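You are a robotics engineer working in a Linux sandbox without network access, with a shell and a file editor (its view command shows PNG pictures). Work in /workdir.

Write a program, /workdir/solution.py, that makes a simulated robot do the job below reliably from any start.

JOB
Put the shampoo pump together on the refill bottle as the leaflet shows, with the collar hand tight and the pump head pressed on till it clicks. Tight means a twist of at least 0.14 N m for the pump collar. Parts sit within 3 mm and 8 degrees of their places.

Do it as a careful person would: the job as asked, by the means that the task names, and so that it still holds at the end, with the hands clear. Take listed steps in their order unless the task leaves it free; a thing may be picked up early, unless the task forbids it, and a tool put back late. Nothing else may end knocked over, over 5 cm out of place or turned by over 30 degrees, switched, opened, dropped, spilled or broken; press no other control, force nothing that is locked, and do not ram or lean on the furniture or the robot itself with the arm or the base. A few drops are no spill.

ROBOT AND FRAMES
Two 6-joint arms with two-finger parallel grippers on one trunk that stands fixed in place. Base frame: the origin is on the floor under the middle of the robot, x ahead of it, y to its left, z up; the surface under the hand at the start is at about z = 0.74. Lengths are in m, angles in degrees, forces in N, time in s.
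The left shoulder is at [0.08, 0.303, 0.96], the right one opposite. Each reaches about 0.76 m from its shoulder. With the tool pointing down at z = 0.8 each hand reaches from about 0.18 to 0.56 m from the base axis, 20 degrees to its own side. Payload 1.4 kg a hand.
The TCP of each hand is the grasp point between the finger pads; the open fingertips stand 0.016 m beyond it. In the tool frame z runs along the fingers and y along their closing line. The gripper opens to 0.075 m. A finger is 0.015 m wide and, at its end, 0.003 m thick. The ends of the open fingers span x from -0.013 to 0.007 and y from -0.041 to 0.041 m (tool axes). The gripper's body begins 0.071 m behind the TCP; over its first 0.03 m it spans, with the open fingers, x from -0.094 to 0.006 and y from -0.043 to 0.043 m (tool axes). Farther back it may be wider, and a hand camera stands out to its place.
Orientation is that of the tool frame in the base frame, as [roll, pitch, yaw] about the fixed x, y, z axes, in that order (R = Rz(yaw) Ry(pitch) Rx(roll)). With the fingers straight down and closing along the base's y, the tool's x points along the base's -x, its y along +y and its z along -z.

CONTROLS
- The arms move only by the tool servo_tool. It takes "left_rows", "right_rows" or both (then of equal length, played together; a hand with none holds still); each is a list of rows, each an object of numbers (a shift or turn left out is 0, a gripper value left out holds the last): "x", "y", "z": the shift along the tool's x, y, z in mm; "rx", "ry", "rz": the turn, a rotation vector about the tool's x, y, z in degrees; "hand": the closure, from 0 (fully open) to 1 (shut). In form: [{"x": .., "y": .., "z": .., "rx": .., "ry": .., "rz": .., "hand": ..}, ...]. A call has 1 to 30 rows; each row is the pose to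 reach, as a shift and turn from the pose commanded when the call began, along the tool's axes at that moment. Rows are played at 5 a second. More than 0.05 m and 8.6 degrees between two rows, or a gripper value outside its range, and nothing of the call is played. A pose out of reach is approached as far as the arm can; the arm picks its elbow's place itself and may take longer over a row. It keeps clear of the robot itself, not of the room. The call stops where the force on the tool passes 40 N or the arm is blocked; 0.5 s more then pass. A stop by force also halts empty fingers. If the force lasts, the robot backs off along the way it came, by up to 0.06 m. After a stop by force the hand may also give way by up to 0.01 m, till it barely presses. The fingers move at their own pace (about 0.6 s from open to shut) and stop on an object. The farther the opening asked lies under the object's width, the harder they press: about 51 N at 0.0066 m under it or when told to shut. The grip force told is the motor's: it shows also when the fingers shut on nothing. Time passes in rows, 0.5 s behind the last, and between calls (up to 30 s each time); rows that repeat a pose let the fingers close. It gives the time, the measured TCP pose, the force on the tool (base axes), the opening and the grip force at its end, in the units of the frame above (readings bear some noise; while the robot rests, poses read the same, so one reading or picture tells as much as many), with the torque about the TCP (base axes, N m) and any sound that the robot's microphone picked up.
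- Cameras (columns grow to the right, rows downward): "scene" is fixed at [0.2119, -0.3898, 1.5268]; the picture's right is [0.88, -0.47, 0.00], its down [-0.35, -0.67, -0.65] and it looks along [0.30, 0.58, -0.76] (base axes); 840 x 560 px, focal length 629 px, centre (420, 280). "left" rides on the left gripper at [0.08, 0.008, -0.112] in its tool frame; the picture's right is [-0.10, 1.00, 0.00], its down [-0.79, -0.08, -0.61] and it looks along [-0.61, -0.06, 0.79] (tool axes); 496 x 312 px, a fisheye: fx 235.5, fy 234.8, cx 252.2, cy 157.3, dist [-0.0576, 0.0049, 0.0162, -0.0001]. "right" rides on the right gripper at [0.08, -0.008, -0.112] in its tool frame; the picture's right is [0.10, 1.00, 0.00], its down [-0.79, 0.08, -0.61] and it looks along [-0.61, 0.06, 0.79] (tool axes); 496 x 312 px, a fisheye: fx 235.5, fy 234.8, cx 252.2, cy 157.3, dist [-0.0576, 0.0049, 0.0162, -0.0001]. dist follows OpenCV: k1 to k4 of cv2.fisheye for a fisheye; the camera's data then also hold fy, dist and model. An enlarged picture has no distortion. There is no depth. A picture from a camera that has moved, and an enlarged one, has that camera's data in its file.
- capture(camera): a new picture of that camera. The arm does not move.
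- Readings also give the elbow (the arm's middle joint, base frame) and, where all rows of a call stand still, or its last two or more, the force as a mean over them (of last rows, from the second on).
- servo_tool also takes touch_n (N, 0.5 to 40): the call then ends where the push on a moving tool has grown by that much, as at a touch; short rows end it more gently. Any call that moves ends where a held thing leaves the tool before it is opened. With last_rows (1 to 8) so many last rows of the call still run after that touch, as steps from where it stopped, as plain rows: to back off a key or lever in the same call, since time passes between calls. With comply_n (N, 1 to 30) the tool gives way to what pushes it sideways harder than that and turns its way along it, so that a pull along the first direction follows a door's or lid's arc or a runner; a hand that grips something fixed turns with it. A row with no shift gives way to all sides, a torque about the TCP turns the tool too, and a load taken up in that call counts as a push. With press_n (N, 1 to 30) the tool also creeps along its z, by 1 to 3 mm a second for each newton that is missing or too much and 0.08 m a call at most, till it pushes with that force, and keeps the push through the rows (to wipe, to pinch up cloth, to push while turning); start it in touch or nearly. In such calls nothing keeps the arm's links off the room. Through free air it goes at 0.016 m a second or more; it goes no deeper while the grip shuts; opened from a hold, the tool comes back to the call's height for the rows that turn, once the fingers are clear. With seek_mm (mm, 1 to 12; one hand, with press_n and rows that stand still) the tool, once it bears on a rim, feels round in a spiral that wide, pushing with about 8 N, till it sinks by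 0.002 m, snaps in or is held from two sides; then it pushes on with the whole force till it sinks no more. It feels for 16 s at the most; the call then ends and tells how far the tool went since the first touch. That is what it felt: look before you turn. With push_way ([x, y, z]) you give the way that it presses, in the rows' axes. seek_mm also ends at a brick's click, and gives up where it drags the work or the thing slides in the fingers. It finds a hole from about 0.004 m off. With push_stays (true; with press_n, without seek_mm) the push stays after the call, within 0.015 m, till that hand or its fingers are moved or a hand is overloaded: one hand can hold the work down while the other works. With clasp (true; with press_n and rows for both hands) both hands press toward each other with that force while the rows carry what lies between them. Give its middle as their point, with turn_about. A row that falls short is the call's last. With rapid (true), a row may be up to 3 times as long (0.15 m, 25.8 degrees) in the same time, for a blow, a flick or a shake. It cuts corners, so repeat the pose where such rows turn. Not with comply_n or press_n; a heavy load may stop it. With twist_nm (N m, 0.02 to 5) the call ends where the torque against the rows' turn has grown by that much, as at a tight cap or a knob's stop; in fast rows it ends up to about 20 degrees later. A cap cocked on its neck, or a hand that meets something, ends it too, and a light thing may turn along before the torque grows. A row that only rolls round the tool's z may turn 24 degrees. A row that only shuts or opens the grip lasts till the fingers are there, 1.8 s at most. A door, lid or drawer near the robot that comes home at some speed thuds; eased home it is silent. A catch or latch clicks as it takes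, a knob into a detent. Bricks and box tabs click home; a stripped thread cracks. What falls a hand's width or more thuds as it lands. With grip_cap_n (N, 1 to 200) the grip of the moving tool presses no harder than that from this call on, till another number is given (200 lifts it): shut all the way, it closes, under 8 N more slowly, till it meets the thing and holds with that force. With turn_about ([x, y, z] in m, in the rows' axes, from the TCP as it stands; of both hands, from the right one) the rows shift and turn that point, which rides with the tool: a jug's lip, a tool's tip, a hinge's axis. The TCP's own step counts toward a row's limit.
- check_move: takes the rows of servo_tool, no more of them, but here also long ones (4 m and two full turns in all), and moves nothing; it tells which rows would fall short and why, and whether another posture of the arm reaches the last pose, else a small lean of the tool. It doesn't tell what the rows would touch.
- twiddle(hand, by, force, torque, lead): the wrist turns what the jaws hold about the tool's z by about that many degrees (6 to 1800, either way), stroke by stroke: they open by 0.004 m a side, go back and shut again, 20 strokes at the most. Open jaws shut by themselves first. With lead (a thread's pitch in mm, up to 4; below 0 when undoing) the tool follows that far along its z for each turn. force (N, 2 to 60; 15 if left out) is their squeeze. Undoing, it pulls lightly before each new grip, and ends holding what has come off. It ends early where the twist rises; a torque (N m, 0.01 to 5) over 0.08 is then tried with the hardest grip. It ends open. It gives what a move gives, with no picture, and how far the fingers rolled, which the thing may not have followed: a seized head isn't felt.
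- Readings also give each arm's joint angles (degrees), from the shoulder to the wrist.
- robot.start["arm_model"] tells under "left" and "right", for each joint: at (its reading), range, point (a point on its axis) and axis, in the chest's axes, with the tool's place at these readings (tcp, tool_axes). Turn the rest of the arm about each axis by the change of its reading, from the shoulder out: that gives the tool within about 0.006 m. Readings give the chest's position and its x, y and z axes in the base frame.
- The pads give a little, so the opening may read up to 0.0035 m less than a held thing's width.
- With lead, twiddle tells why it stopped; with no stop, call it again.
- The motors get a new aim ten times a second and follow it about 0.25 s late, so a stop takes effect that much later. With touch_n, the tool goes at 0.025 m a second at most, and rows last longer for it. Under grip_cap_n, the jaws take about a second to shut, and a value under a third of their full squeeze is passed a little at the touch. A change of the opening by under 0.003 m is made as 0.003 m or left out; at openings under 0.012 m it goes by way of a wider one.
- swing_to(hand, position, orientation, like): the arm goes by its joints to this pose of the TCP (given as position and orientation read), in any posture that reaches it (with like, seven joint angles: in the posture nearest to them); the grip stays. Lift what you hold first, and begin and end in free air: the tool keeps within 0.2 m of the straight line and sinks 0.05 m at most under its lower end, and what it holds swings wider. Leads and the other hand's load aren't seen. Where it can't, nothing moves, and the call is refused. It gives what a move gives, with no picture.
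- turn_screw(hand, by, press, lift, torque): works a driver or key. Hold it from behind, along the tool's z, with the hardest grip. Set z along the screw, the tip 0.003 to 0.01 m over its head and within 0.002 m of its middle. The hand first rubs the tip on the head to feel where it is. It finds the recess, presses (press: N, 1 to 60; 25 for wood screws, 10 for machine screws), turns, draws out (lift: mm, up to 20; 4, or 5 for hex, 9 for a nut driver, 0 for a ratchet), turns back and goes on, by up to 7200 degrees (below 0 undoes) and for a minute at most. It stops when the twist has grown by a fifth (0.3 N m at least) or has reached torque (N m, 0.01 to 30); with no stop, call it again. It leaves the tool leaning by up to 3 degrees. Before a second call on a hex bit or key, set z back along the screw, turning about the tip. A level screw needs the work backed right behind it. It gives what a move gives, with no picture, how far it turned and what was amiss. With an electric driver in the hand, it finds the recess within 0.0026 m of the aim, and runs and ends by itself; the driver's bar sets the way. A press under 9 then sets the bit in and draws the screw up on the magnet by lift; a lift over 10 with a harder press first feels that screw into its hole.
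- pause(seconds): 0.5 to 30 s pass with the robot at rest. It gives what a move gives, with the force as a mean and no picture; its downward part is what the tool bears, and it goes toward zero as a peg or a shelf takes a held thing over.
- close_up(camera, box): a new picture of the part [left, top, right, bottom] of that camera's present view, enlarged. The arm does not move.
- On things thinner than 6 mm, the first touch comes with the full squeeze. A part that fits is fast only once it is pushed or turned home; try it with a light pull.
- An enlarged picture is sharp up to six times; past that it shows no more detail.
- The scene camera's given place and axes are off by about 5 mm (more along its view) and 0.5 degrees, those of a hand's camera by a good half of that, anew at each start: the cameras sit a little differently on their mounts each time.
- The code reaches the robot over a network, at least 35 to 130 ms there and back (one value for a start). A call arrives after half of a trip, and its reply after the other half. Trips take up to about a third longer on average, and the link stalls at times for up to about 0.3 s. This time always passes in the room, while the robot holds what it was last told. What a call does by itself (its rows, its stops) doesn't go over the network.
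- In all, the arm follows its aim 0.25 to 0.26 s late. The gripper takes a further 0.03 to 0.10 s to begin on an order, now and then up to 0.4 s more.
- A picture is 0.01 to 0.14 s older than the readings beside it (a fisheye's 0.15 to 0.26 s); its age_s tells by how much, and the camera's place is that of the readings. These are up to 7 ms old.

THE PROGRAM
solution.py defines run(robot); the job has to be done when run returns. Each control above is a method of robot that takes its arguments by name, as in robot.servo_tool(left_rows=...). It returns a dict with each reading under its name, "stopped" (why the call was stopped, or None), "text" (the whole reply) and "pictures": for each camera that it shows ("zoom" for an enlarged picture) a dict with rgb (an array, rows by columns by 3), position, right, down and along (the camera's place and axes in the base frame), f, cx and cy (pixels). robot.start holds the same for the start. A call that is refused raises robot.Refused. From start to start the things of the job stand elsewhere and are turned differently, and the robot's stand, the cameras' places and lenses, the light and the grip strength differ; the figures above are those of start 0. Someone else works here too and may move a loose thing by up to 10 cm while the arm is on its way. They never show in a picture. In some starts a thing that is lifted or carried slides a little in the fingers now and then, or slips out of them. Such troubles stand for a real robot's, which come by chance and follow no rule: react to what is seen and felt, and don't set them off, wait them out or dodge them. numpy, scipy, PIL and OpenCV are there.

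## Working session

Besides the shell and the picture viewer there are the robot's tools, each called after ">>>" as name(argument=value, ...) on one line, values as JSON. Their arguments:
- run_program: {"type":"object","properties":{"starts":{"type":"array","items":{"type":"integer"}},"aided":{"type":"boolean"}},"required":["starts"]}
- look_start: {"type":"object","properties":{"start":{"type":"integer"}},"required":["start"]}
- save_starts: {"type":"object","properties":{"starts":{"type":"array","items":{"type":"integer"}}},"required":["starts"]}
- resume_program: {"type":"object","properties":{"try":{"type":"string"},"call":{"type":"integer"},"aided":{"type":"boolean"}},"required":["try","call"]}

Start 0 reads:
time: 0.0
left_position: [0.3276, 0.3427, 0.9989]
left_orientation: [179.5, 0.3, 179.3]
left_force: [1.1, -0.5, 0.0]
left_wrist_torque: [0.04, -0.02, -0.01]
left_grip_width: 0.0749
left_finger_force: 0.2
left_joint angles: [-7.5, 9.0, 0.0, 90.5, 80.2, 90.4, -8.2]
left_elbow: [0.121, 0.3079, 1.2209]
right_position: [0.2709, -0.0235, 0.9995]
right_orientation: [-179.2, -0.1, -179.7]
right_force: [1.0, -0.7, 0.4]
right_wrist_torque: [0.02, 0.0, 0.01]
right_grip_width: 0.0749
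right_finger_force: 0.1
right_joint angles: [47.6, 24.6, 0.0, 70.1, 86.0, 90.5, 47.2]
right_elbow: [0.1479, -0.204, 1.1999]
chest position: [0.0002, 0.0003, 0.9601]
chest axes: [[1.0, 0.0, 0.0], [0.0, 1.0, 0.0], [0.0, 0.0, 1.0]]
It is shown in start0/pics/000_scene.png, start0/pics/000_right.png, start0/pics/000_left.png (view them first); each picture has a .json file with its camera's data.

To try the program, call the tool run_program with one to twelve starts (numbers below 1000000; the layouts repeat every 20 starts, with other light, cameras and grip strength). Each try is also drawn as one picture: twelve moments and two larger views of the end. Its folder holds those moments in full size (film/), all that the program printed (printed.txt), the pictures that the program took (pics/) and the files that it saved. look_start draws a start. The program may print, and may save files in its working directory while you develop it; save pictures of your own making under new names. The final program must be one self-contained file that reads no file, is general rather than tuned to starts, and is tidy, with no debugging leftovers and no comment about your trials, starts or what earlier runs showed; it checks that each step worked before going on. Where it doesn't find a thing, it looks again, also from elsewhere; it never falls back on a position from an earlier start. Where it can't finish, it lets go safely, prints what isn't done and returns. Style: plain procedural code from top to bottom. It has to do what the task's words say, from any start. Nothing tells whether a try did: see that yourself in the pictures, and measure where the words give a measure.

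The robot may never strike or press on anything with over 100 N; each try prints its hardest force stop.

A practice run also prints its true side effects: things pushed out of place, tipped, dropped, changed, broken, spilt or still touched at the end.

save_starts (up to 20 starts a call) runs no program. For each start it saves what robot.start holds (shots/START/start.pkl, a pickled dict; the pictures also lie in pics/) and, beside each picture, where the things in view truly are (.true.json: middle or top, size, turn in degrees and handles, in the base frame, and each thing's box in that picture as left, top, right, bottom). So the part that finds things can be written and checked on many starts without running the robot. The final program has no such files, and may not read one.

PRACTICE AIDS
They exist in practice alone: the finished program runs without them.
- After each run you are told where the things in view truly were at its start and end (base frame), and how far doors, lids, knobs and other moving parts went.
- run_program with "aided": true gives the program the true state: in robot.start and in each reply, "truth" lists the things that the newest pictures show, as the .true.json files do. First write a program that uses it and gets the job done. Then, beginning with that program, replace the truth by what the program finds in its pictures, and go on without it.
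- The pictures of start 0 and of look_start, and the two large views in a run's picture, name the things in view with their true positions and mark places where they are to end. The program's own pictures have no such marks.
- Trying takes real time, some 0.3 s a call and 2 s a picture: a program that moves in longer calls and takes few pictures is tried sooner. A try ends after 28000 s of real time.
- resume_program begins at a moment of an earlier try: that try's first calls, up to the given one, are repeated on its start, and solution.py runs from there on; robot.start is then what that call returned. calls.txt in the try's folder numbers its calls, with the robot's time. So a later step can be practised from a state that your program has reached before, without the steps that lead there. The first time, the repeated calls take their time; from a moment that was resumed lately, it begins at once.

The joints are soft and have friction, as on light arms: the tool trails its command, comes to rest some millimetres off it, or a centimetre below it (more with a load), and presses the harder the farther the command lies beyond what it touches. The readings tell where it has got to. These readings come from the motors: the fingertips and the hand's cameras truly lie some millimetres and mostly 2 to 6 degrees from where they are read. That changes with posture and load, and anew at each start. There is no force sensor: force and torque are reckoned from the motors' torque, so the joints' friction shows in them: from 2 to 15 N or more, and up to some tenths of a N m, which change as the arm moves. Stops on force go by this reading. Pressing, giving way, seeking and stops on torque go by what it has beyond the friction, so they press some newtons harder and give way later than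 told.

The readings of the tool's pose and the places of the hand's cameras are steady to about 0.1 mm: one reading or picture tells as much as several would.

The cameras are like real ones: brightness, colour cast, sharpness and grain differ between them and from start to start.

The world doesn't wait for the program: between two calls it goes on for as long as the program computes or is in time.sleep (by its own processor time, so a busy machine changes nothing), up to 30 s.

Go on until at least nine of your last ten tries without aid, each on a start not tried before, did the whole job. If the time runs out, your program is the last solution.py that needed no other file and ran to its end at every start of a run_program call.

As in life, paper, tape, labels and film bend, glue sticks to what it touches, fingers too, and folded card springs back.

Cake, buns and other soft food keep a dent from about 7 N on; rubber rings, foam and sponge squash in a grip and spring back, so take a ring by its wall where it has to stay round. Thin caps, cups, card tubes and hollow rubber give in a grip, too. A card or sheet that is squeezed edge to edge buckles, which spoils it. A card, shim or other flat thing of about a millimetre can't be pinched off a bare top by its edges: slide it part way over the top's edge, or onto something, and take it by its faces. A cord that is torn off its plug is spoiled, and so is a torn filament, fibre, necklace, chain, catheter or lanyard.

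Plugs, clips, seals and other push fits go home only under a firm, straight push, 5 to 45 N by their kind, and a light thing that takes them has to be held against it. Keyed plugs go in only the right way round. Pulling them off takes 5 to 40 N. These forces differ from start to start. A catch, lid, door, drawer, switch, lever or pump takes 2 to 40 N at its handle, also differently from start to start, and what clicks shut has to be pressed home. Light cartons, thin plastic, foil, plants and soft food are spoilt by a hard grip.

```bash
cd /workdir; ls -laR . | head -50; cat start0/pics/*.json; nproc; free -g; python3 -V; pip list 2>/dev/null
```

```text
.:
total 16
drwxr-xr-x  4 agent agent 4096 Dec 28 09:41 .
drwxr-xr-x 22 root  root  4096 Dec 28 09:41 ..
drwxr-xr-x  2 agent agent 4096 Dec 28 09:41 pics
drwxr-xr-x  3 agent agent 4096 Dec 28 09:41 start0

./pics:
total 8
drwxr-xr-x 2 agent agent 4096 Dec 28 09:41 .
drwxr-xr-x 4 agent agent 4096 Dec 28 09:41 ..

./start0:
total 12
drwxr-xr-x 3 agent agent 4096 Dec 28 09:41 .
drwxr-xr-x 4 agent agent 4096 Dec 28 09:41 ..
drwxr-xr-x 2 agent agent 4096 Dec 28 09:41 pics

./start0/pics:
total 1036
drwxr-xr-x 2 agent agent   4096 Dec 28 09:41 .
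drwxr-xr-x 3 agent agent   4096 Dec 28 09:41 ..
-rw-r--r-- 1 agent agent    274 Jan  1  1970 000_left.json
-rw-r--r-- 1 agent agent 210904 Jan  1  1970 000_left.png
-rw-r--r-- 1 agent agent    277 Jan  1  1970 000_right.json
-rw-r--r-- 1 agent agent 218463 Jan  1  1970 000_right.png
-rw-r--r-- 1 agent agent    199 Jan  1  1970 000_scene.json
-rw-r--r-- 1 agent agent 605192 Jan  1  1970 000_scene.png
{"position": [0.2469, 0.3507, 1.1102], "right": [0.1098, 0.9939, 0.009], "down": [0.7825, -0.092, 0.6158], "along": [0.6129, -0.0606, -0.7878], "f": 235.5, "cx": 252.2, "cy": 157.3, "fy": 234.8, "dist": [-0.0576, 0.0049, 0.0162, -0.0001], "model": "fisheye", "age_s": 0.218}{"position": [0.1908, -0.0298, 1.1121], "right": [-0.1031, 0.9946, -0.0141], "down": [0.7873, 0.0902, 0.6099], "along": [0.6079, 0.0518, -0.7924], "f": 235.5, "cx": 252.2, "cy": 157.3, "fy": 234.8, "dist": [-0.0576, 0.0049, 0.0162, -0.0001], "model": "fisheye", "age_s": 0.178}{"position": [0.2119, -0.3898, 1.5268], "right": [0.8839, -0.4676, 0.0], "down": [-0.3549, -0.6708, -0.6512], "along": [0.3045, 0.5756, -0.7589], "f": 628.7, "cx": 420.0, "cy": 280.0, "age_s": 0.037}2
               total        used        free      shared  buff/cache   available
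Mem:               3           0           3           0           0           3
Swap:              0           0           0
Python 3.13.15
```

View /workdir/start0/pics/000_scene.png

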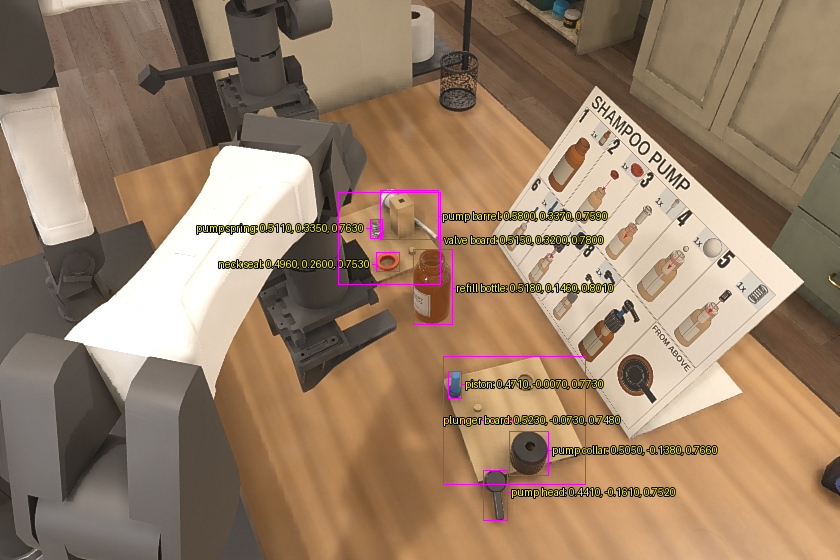

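View /workdir/start0/pics/000_right.png

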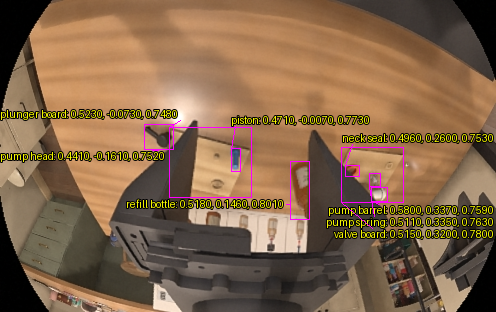

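View /workdir/start0/pics/000_left.png

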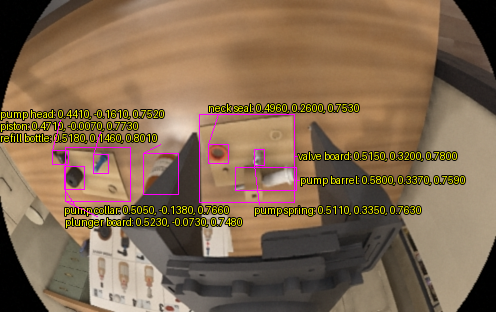

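>>> save_starts(starts=[0,1,2,3,4,5,6,7,8,9,10,11,12,13,14,15,16,17,18,19])

```text
shots/0: start.pkl, pics/000_scene.true.json, pics/000_right.true.json, pics/000_left.true.json
shots/1: start.pkl, pics/000_scene.true.json, pics/000_right.true.json, pics/000_left.true.json
shots/2: start.pkl, pics/000_scene.true.json, pics/000_right.true.json, pics/000_left.true.json
shots/3: start.pkl, pics/000_scene.true.json, pics/000_right.true.json, pics/000_left.true.json
shots/4: start.pkl, pics/000_scene.true.json, pics/000_right.true.json, pics/000_left.true.json
shots/5: start.pkl, pics/000_scene.true.json, pics/000_right.true.json, pics/000_left.true.json
shots/6: start.pkl, pics/000_scene.true.json, pics/000_right.true.json, pics/000_left.true.json
shots/7: start.pkl, pics/000_scene.true.json, pics/000_right.true.json, pics/000_left.true.json
shots/8: start.pkl, pics/000_scene.true.json, pics/000_right.true.json, pics/000_left.true.json
shots/9: start.pkl, pics/000_scene.true.json, pics/000_right.true.json, pics/000_left.true.json
shots/10: start.pkl, pics/000_scene.true.json, pics/000_right.true.json, pics/000_left.true.json
shots/11: start.pkl, pics/000_scene.true.json, pics/000_right.true.json, pics/000_left.true.json
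shots/12: start.pkl, pics/000_scene.true.json, pics/000_right.true.json, pics/000_left.true.json
shots/13: start.pkl, pics/000_scene.true.json, pics/000_right.true.json, pics/000_left.true.json
shots/14: start.pkl, pics/000_scene.true.json, pics/000_right.true.json, pics/000_left.true.json
shots/15: start.pkl, pics/000_scene.true.json, pics/000_right.true.json, pics/000_left.true.json
shots/16: start.pkl, pics/000_scene.true.json, pics/000_right.true.json, pics/000_left.true.json
shots/17: start.pkl, pics/000_scene.true.json, pics/000_right.true.json, pics/000_left.true.json
shots/18: start.pkl, pics/000_scene.true.json, pics/000_right.true.json, pics/000_left.true.json
shots/19: start.pkl, pics/000_scene.true.json, pics/000_right.true.json, pics/000_left.true.json
```

```bash
cd /workdir; cat > solution.py <<'E'
import numpy as np
from PIL import Image
def run(robot):
    print({k:v for k,v in robot.start.items() if k!='pictures'})
    for b in ([490,80,810,440],[540,80,700,240],[620,160,810,350],[490,170,650,330],[560,270,720,440],[330,170,470,290],[430,340,600,530],[390,230,480,330]):
        r=robot.close_up(camera='scene',box=b)
        print(r['text'])
        print({k:(v if k!='rgb' else v.shape) for k,v in r['pictures']['zoom'].items()})
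E
```

```text
(no output)
```

>>> run_program(starts=[0], aided=true)

```text
start 0: the program ran to its end; ended at 1 s after 8 calls; force stops 0; side effects: none; picture: runs/002_start0/film.png
truly, at the start (base frame, m): refill bottle middle [0.518, 0.146, 0.801], turned -103.0 degrees; neck seal middle [0.496, 0.26, 0.753], turned 87.0 degrees; pump barrel middle [0.58, 0.337, 0.759], turned -163.0 degrees; pump spring middle [0.511, 0.335, 0.763], turned 21.0 degrees; piston middle [0.471, -0.007, 0.773], turned -134.0 degrees; pump collar middle [0.505, -0.138, 0.766], turned 87.0 degrees; pump head middle [0.441, -0.161, 0.752], turned -112.0 degrees; valve board middle [0.515, 0.32, 0.78], turned -90.0 degrees; plunger board middle [0.523, -0.073, 0.748], turned -103.0 degrees
truly, at the end (base frame, m): refill bottle middle [0.518, 0.146, 0.801], turned -103.0 degrees; neck seal middle [0.496, 0.26, 0.753], turned 87.0 degrees; pump barrel middle [0.58, 0.337, 0.759], turned -163.0 degrees; pump spring middle [0.511, 0.335, 0.763], turned 21.0 degrees; piston middle [0.471, -0.007, 0.773], turned -134.0 degrees; pump collar middle [0.505, -0.138, 0.766], turned 87.0 degrees; pump head middle [0.441, -0.161, 0.752], turned -112.0 degrees; valve board middle [0.515, 0.32, 0.78], turned -90.0 degrees; plunger board middle [0.523, -0.073, 0.748], turned -103.0 degrees
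.9999, -0.0142], [-0.0018, -0.0142, -0.9999]]}}}
1.56 times; it has an f, cx and cy of its own
{'position': array([ 0.2119, -0.3898,  1.5268]), 'right': array([ 0.8839, -0.4676,  0.    ]), 'down': array([-0.3549, -0.6708, -0.6512]), 'along': array([ 0.3045,  0.5756, -0.7589]), 'f': 978.0, 'cx': 186.7, 'cy': 311.1, 'age_s': 0.037, 'rgb': (560, 840, 3)}
3.50 times; it has an f, cx and cy of its own
{'position': array([ 0.2119, -0.3898,  1.5268]), 'right': array([ 0.8839, -0.4676,  0.    ]), 'down': array([-0.3549, -0.6708, -0.6512]), 'along': array([ 0.3045,  0.5756, -0.7589]), 'f': 2200.5, 'cx': -280.0, 'cy': 700.0, 'age_s': 0.024, 'rgb': (560, 840, 3)}
2.95 times; it has an f, cx and cy of its own
{'position': array([ 0.2119, -0.3898,  1.5268]), 'right': array([ 0.8839, -0.4676,  0.    ]), 'down': array([-0.3549, -0.6708, -0.6512]), 'along': array([ 0.3045,  0.5756, -0.7589]), 'f': 1853.0, 'cx': -397.9, 'cy': 353.7, 'age_s': 0.035, 'rgb': (560, 840, 3)}
3.50 times; it has an f, cx and cy of its own
{'position': array([ 0.2119, -0.3898,  1.5268]), 'right': array([ 0.8839, -0.4676,  0.    ]), 'down': array([-0.3549, -0.6708, -0.6512]), 'along': array([ 0.3045,  0.5756, -0.7589]), 'f': 2200.5, 'cx': -105.0, 'cy': 385.0, 'age_s': 0.045, 'rgb': (560, 840, 3)}
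3.29 times; it has an f, cx and cy of its own
{'position': array([ 0.2119, -0.3898,  1.5268]), 'right': array([ 0.8839, -0.4676,  0.    ]), 'down': array([-0.3549, -0.6708, -0.6512]), 'along': array([ 0.3045,  0.5756, -0.7589]), 'f': 2071.0, 'cx': -304.7, 'cy': 32.9, 'age_s': 0.032, 'rgb': (560, 840, 3)}
4.67 times; it has an f, cx and cy of its own
{'position': array([ 0.2119, -0.3898,  1.5268]), 'right': array([ 0.8839, -0.4676,  0.    ]), 'down': array([-0.3549, -0.6708, -0.6512]), 'along': array([ 0.3045,  0.5756, -0.7589]), 'f': 2934.0, 'cx': 513.3, 'cy': 513.3, 'age_s': 0.042, 'rgb': (560, 840, 3)}
2.95 times; it has an f, cx and cy of its own
{'position': array([ 0.2119, -0.3898,  1.5268]), 'right': array([ 0.8839, -0.4676,  0.    ]), 'down': array([-0.3549, -0.6708, -0.6512]), 'along': array([ 0.3045,  0.5756, -0.7589]), 'f': 1853.0, 'cx': 140.0, 'cy': -176.8, 'age_s': 0.039, 'rgb': (560, 840, 3)}
5.60 times; it has an f, cx and cy of its own
{'position': array([ 0.2119, -0.3898,  1.5268]), 'right': array([ 0.8839, -0.4676,  0.    ]), 'down': array([-0.3549, -0.6708, -0.6512]), 'along': array([ 0.3045,  0.5756, -0.7589]), 'f': 3520.8, 'cx': 336.0, 'cy': 280.0, 'age_s': 0.026, 'rgb': (560, 840, 3)}
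```

```bash
cd /workdir; ls -R runs | head -70; cat runs/002_start0/printed.txt | head -3; cat runs/002_start0/calls.txt; for i in 0 1; do cat shots/$i/pics/000_scene.true.json; echo; done
```

```text
runs:
002_start0

runs/002_start0:
calls.txt
film
film.png
pics
printed.txt
solution.py

runs/002_start0/film:
00_0s.png
01_0s.png
02_0s.png
03_0s.png
04_0s.png
05_0s.png
06_1s.png
07_1s.png
08_1s.png
09_1s.png
10_1s.png
11_1s.png

runs/002_start0/pics:
000_left.json
000_left.png
000_right.json
000_right.png
000_scene.json
000_scene.png
001_zoom.json
001_zoom.png
002_zoom.json
002_zoom.png
003_zoom.json
003_zoom.png
004_zoom.json
004_zoom.png
005_zoom.json
005_zoom.png
006_zoom.json
006_zoom.png
007_zoom.json
007_zoom.png
008_zoom.json
008_zoom.png
{'stopped': None, 'text': 'time: 0.0\nleft_position: [0.3276, 0.3427, 0.9989]\nleft_orientation: [179.5, 0.3, 179.3]\nleft_force: [1.1, -0.5, 0.0]\nleft_wrist_torque: [0.04, -0.02, -0.01]\nleft_grip_width: 0.0749\nleft_finger_force: 0.2\nleft_joint angles: [-7.5, 9.0, 0.0, 90.5, 80.2, 90.4, -8.2]\nleft_elbow: [0.121, 0.3079, 1.2209]\nright_position: [0.2709, -0.0235, 0.9995]\nright_orientation: [-179.2, -0.1, -179.7]\nright_force: [1.0, -0.7, 0.4]\nright_wrist_torque: [0.02, 0.0, 0.01]\nright_grip_width: 0.0749\nright_finger_force: 0.1\nright_joint angles: [47.6, 24.6, 0.0, 70.1, 86.0, 90.5, 47.2]\nright_elbow: [0.1479, -0.204, 1.1999]\nchest position: [0.0002, 0.0003, 0.9601]\nchest axes: [[1.0, 0.0, 0.0], [0.0, 1.0, 0.0], [0.0, 0.0, 1.0]]', 'time': 0.0, 'left_position': [0.3276, 0.3427, 0.9989], 'left_orientation': [179.5, 0.3, 179.3], 'left_force': [1.1, -0.5, 0.0], 'left_wrist_torque': [0.04, -0.02, -0.01], 'left_grip_width': 0.0749, 'left_finger_force': 0.2, 'left_joint angles': [-7.5, 9.0, 0.0, 90.5, 80.2, 90.4, -8.2], 'left_elbow':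 [0.121, 0.3079, 1.2209], 'right_position': [0.2709, -0.0235, 0.9995], 'right_orientation': [-179.2, -0.1, -179.7], 'right_force': [1.0, -0.7, 0.4], 'right_wrist_torque': [0.02, 0.0, 0.01], 'right_grip_width': 0.0749, 'right_finger_force': 0.1, 'right_joint angles': [47.6, 24.6, 0.0, 70.1, 86.0, 90.5, 47.2], 'right_elbow': [0.1479, -0.204, 1.1999], 'chest position': [0.0002, 0.0003, 0.9601], 'chest axes': [[1.0, 0.0, 0.0], [0.0, 1.0, 0.0], [0.0, 0.0, 1.0]], 'truth': [{'name': 'refill bottle', 'centre': [0.518, 0.146, 0.801], 'size': [0.058, 0.058, 0.122], 'yaw': -103.0, 'tilt': 0, 'foot_top_z': [0.74, 0.862]}, {'name': 'neck seal', 'centre': [0.496, 0.26, 0.753], 'size': [0.037, 0.037, 0.011], 'yaw': 87.0, 'tilt': 0, 'foot_top_z': [0.748, 0.759]}, {'name': 'pump barrel', 'centre': [0.58, 0.337, 0.759], 'size': [0.037, 0.035, 0.131], 'yaw': -163.0, 'tilt': 83, 'foot_top_z': [0.733, 0.784]}, {'name': 'pump spring', 'centre': [0.511, 0.335, 0.763], 'size': [0.018, 0.017, 0.03], 'yaw': 21.0, 'tilt': 0, 'foot_top_z': [0.748, 0.778]}, {'name': 'piston', 'centre': [0.471, -0.007, 0.773], 'size': [0.018, 0.018, 0.05], 'yaw': -134.0, 'tilt': 0, 'foot_top_z': [0.748, 0.798]}, {'name': 'pump collar', 'centre': [0.505, -0.138, 0.766], 'size': [0.046, 0.046, 0.036], 'yaw': 87.0, 'tilt': 0, 'foot_top_z': [0.748, 0.783]}, {'name': 'pump head', 'centre': [0.441, -0.161, 0.752], 'size': [0.06, 0.028, 0.024], 'yaw': -112.0, 'tilt': 21, 'foot_top_z': [0.729, 0.774]}, {'name': 'valve board', 'centre': [0.515, 0.32, 0.78], 'size': [0.17, 0.15, 0.08], 'yaw': -90.0, 'tilt': 0, 'foot_top_z': [0.74, 0.82]}, {'name': 'plunger board', 'centre': [0.523, -0.073, 0.748], 'size': [0.16, 0.15, 0.016], 'yaw': -103.0, 'tilt': 0, 'foot_top_z': [0.74, 0.756]}], 'arm_model': {'left': {'at': [-7.46, 9.01, 0.0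, 90.48, 80.15, 90.45, -8.17], 'range': [[-148.0, 173.0], [-88.0, 118.0], [0.0, 0.0], [2.0, 175.0], [-88.0, 88.0], [2.0, 178.0], [-118.0, 118.0]], 'point': [[0.06, 0.3, -0.0409], [0.0798, 0.3026, 0.0], [0.0798, 0.3026, 0.0], [0.1208, 0.3079, 0.2607], [0.3703, 0.3406, 0.2795], [0.4099, 0.3458, 0.2057], [0.3709, 0.341, 0.1702]], 'axis': [[0.0, 0.0, -1.0], [-0.1299, 0.9915, 0.0], [0.0, 0.0, 0.0], [-0.1299, 0.9915, 0.0], [-0.1299, 0.9915, 0.0], [0.9915, 0.1299, 0.0062], [-0.0051, -0.0085, 1.0]], 'slides': [False, False, False, False, False, False, False], 'tcp': [0.3276, 0.3427, 0.039], 'tool_axes': [[-0.9999, 0.0124, -0.005], [0.0124, 0.9999, 0.0086], [0.0051, 0.0085, -1.0]]}, 'right': {'at': [47.56, 24.61, 0.0, 70.08, 85.98, 90.48, 47.24], 'range': [[-148.0, 173.0], [-88.0, 118.0], [0.0, 0.0], [2.0, 175.0], [-88.0, 88.0], [2.0, 178.0], [-118.0, 118.0]], 'point': [[0.06, -0.3, -0.0409], [0.0735, -0.2852, 0.0], [0.0735, -0.2852, 0.0], [0.1477, -0.2041, 0.24], [0.3157, -0.0202, 0.2798], [0.3418, 0.0082, 0.2053], [0.3151, -0.0214, 0.1705]], 'axis': [[0.0, 0.0, 1.0], [-0.738, 0.6748, 0.0], [0.0, 0.0, 0.0], [-0.738, 0.6748, 0.0], [-0.738, 0.6748, 0.0], [-0.6747, -0.738, 0.0117], [-0.0018, -0.0142, -0.9999]], 'slides': [False, False, False, False, False, False, False], 'tcp': [0.2709, -0.0235, 0.0396], 'tool_axes': [[-1.0, -0.0056, 0.0018], [-0.0057, 0.9999, -0.0142], [-0.0018, -0.0142, -0.9999]]}}}
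1.56 times; it has an f, cx and cy of its own
{'position': array([ 0.2119, -0.3898,  1.5268]), 'right': array([ 0.8839, -0.4676,  0.    ]), 'down': array([-0.3549, -0.6708, -0.6512]), 'along': array([ 0.3045,  0.5756, -0.7589]), 'f': 978.0, 'cx': 186.7, 'cy': 311.1, 'age_s': 0.037, 'rgb': (560, 840, 3)}
1 0.1 s close_up
2 0.2 s close_up
3 0.3 s close_up
4 0.4 s close_up
5 0.6 s close_up
6 0.7 s close_up
7 0.8 s close_up
8 0.9 s close_up
{"time_s": 0.0, "things": [{"name": "refill bottle", "centre": [0.518, 0.146, 0.801], "size": [0.058, 0.058, 0.122], "yaw": -103.0, "tilt": 0, "foot_top_z": [0.74, 0.862], "box": [413, 249, 452, 324]}, {"name": "neck seal", "centre": [0.496, 0.26, 0.753], "size": [0.037, 0.037, 0.011], "yaw": 87.0, "tilt": 0, "foot_top_z": [0.748, 0.759], "box": [376, 252, 399, 271]}, {"name": "pump barrel", "centre": [0.58, 0.337, 0.759], "size": [0.037, 0.035, 0.131], "yaw": -163.0, "tilt": 83, "foot_top_z": [0.733, 0.784], "box": [380, 190, 438, 239]}, {"name": "pump spring", "centre": [0.511, 0.335, 0.763], "size": [0.018, 0.017, 0.03], "yaw": 21.0, "tilt": 0, "foot_top_z": [0.748, 0.778], "box": [370, 219, 382, 238]}, {"name": "piston", "centre": [0.471, -0.007, 0.773], "size": [0.018, 0.018, 0.05], "yaw": -134.0, "tilt": 0, "foot_top_z": [0.748, 0.798], "box": [448, 371, 461, 398]}, {"name": "pump collar", "centre": [0.505, -0.138, 0.766], "size": [0.046, 0.046, 0.036], "yaw": 87.0, "tilt": 0, "foot_top_z": [0.748, 0.783], "box": [509, 431, 548, 475]}, {"name": "pump head", "centre": [0.441, -0.161, 0.752], "size": [0.06, 0.028, 0.024], "yaw": -112.0, "tilt": 21, "foot_top_z": [0.729, 0.774], "box": [483, 470, 507, 520]}, {"name": "valve board", "centre": [0.515, 0.32, 0.78], "size": [0.17, 0.15, 0.08], "yaw": -90.0, "tilt": 0, "foot_top_z": [0.74,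 0.82], "box": [338, 192, 440, 284]}, {"name": "plunger board", "centre": [0.523, -0.073, 0.748], "size": [0.16, 0.15, 0.016], "yaw": -103.0, "tilt": 0, "foot_top_z": [0.74, 0.756], "box": [443, 356, 585, 484]}]}
{"time_s": 0.0, "things": [{"name": "refill bottle", "centre": [0.527, -0.008, 0.801], "size": [0.058, 0.058, 0.122], "yaw": -68.0, "tilt": 0, "foot_top_z": [0.74, 0.862], "box": [291, 245, 332, 289]}, {"name": "neck seal", "centre": [0.577, 0.255, 0.75], "size": [0.037, 0.037, 0.011], "yaw": 115.0, "tilt": 20, "foot_top_z": [0.736, 0.764], "box": [181, 356, 201, 377]}, {"name": "pump barrel", "centre": [0.447, 0.221, 0.761], "size": [0.037, 0.035, 0.131], "yaw": -29.0, "tilt": 93, "foot_top_z": [0.732, 0.789], "box": [218, 386, 295, 420]}, {"name": "valve ball", "centre": [0.463, 0.32, 0.746], "size": [0.013, 0.013, 0.013], "yaw": -110.0, "tilt": 0, "foot_top_z": [0.74, 0.753], "box": [210, 435, 218, 443]}, {"name": "pump spring", "centre": [0.508, 0.236, 0.763], "size": [0.018, 0.017, 0.03], "yaw": -7.0, "tilt": 0, "foot_top_z": [0.748, 0.778], "box": [218, 377, 234, 389]}, {"name": "piston", "centre": [0.568, -0.323, 0.748], "size": [0.018, 0.018, 0.05], "yaw": -176.0, "tilt": 95, "foot_top_z": [0.733, 0.763], "box": [399, 125, 422, 147]}, {"name": "pump collar", "centre": [0.568, -0.221, 0.766], "size": [0.046, 0.046, 0.036], "yaw": 81.0, "tilt": 0, "foot_top_z": [0.748, 0.783], "box": [362, 155, 388, 185]}, {"name": "pump head", "centre": [0.528, -0.147, 0.76], "size": [0.06, 0.028, 0.024], "yaw": -36.0, "tilt": 0, "foot_top_z": [0.748, 0.772], "box": [359, 197, 375, 229]}, {"name": "plunger board", "centre": [0.525, -0.202, 0.748], "size": [0.16, 0.15, 0.016], "yaw": -94.0, "tilt": 0, "foot_top_z": [0.74, 0.756], "box": [328, 141, 446, 254]}]}
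```

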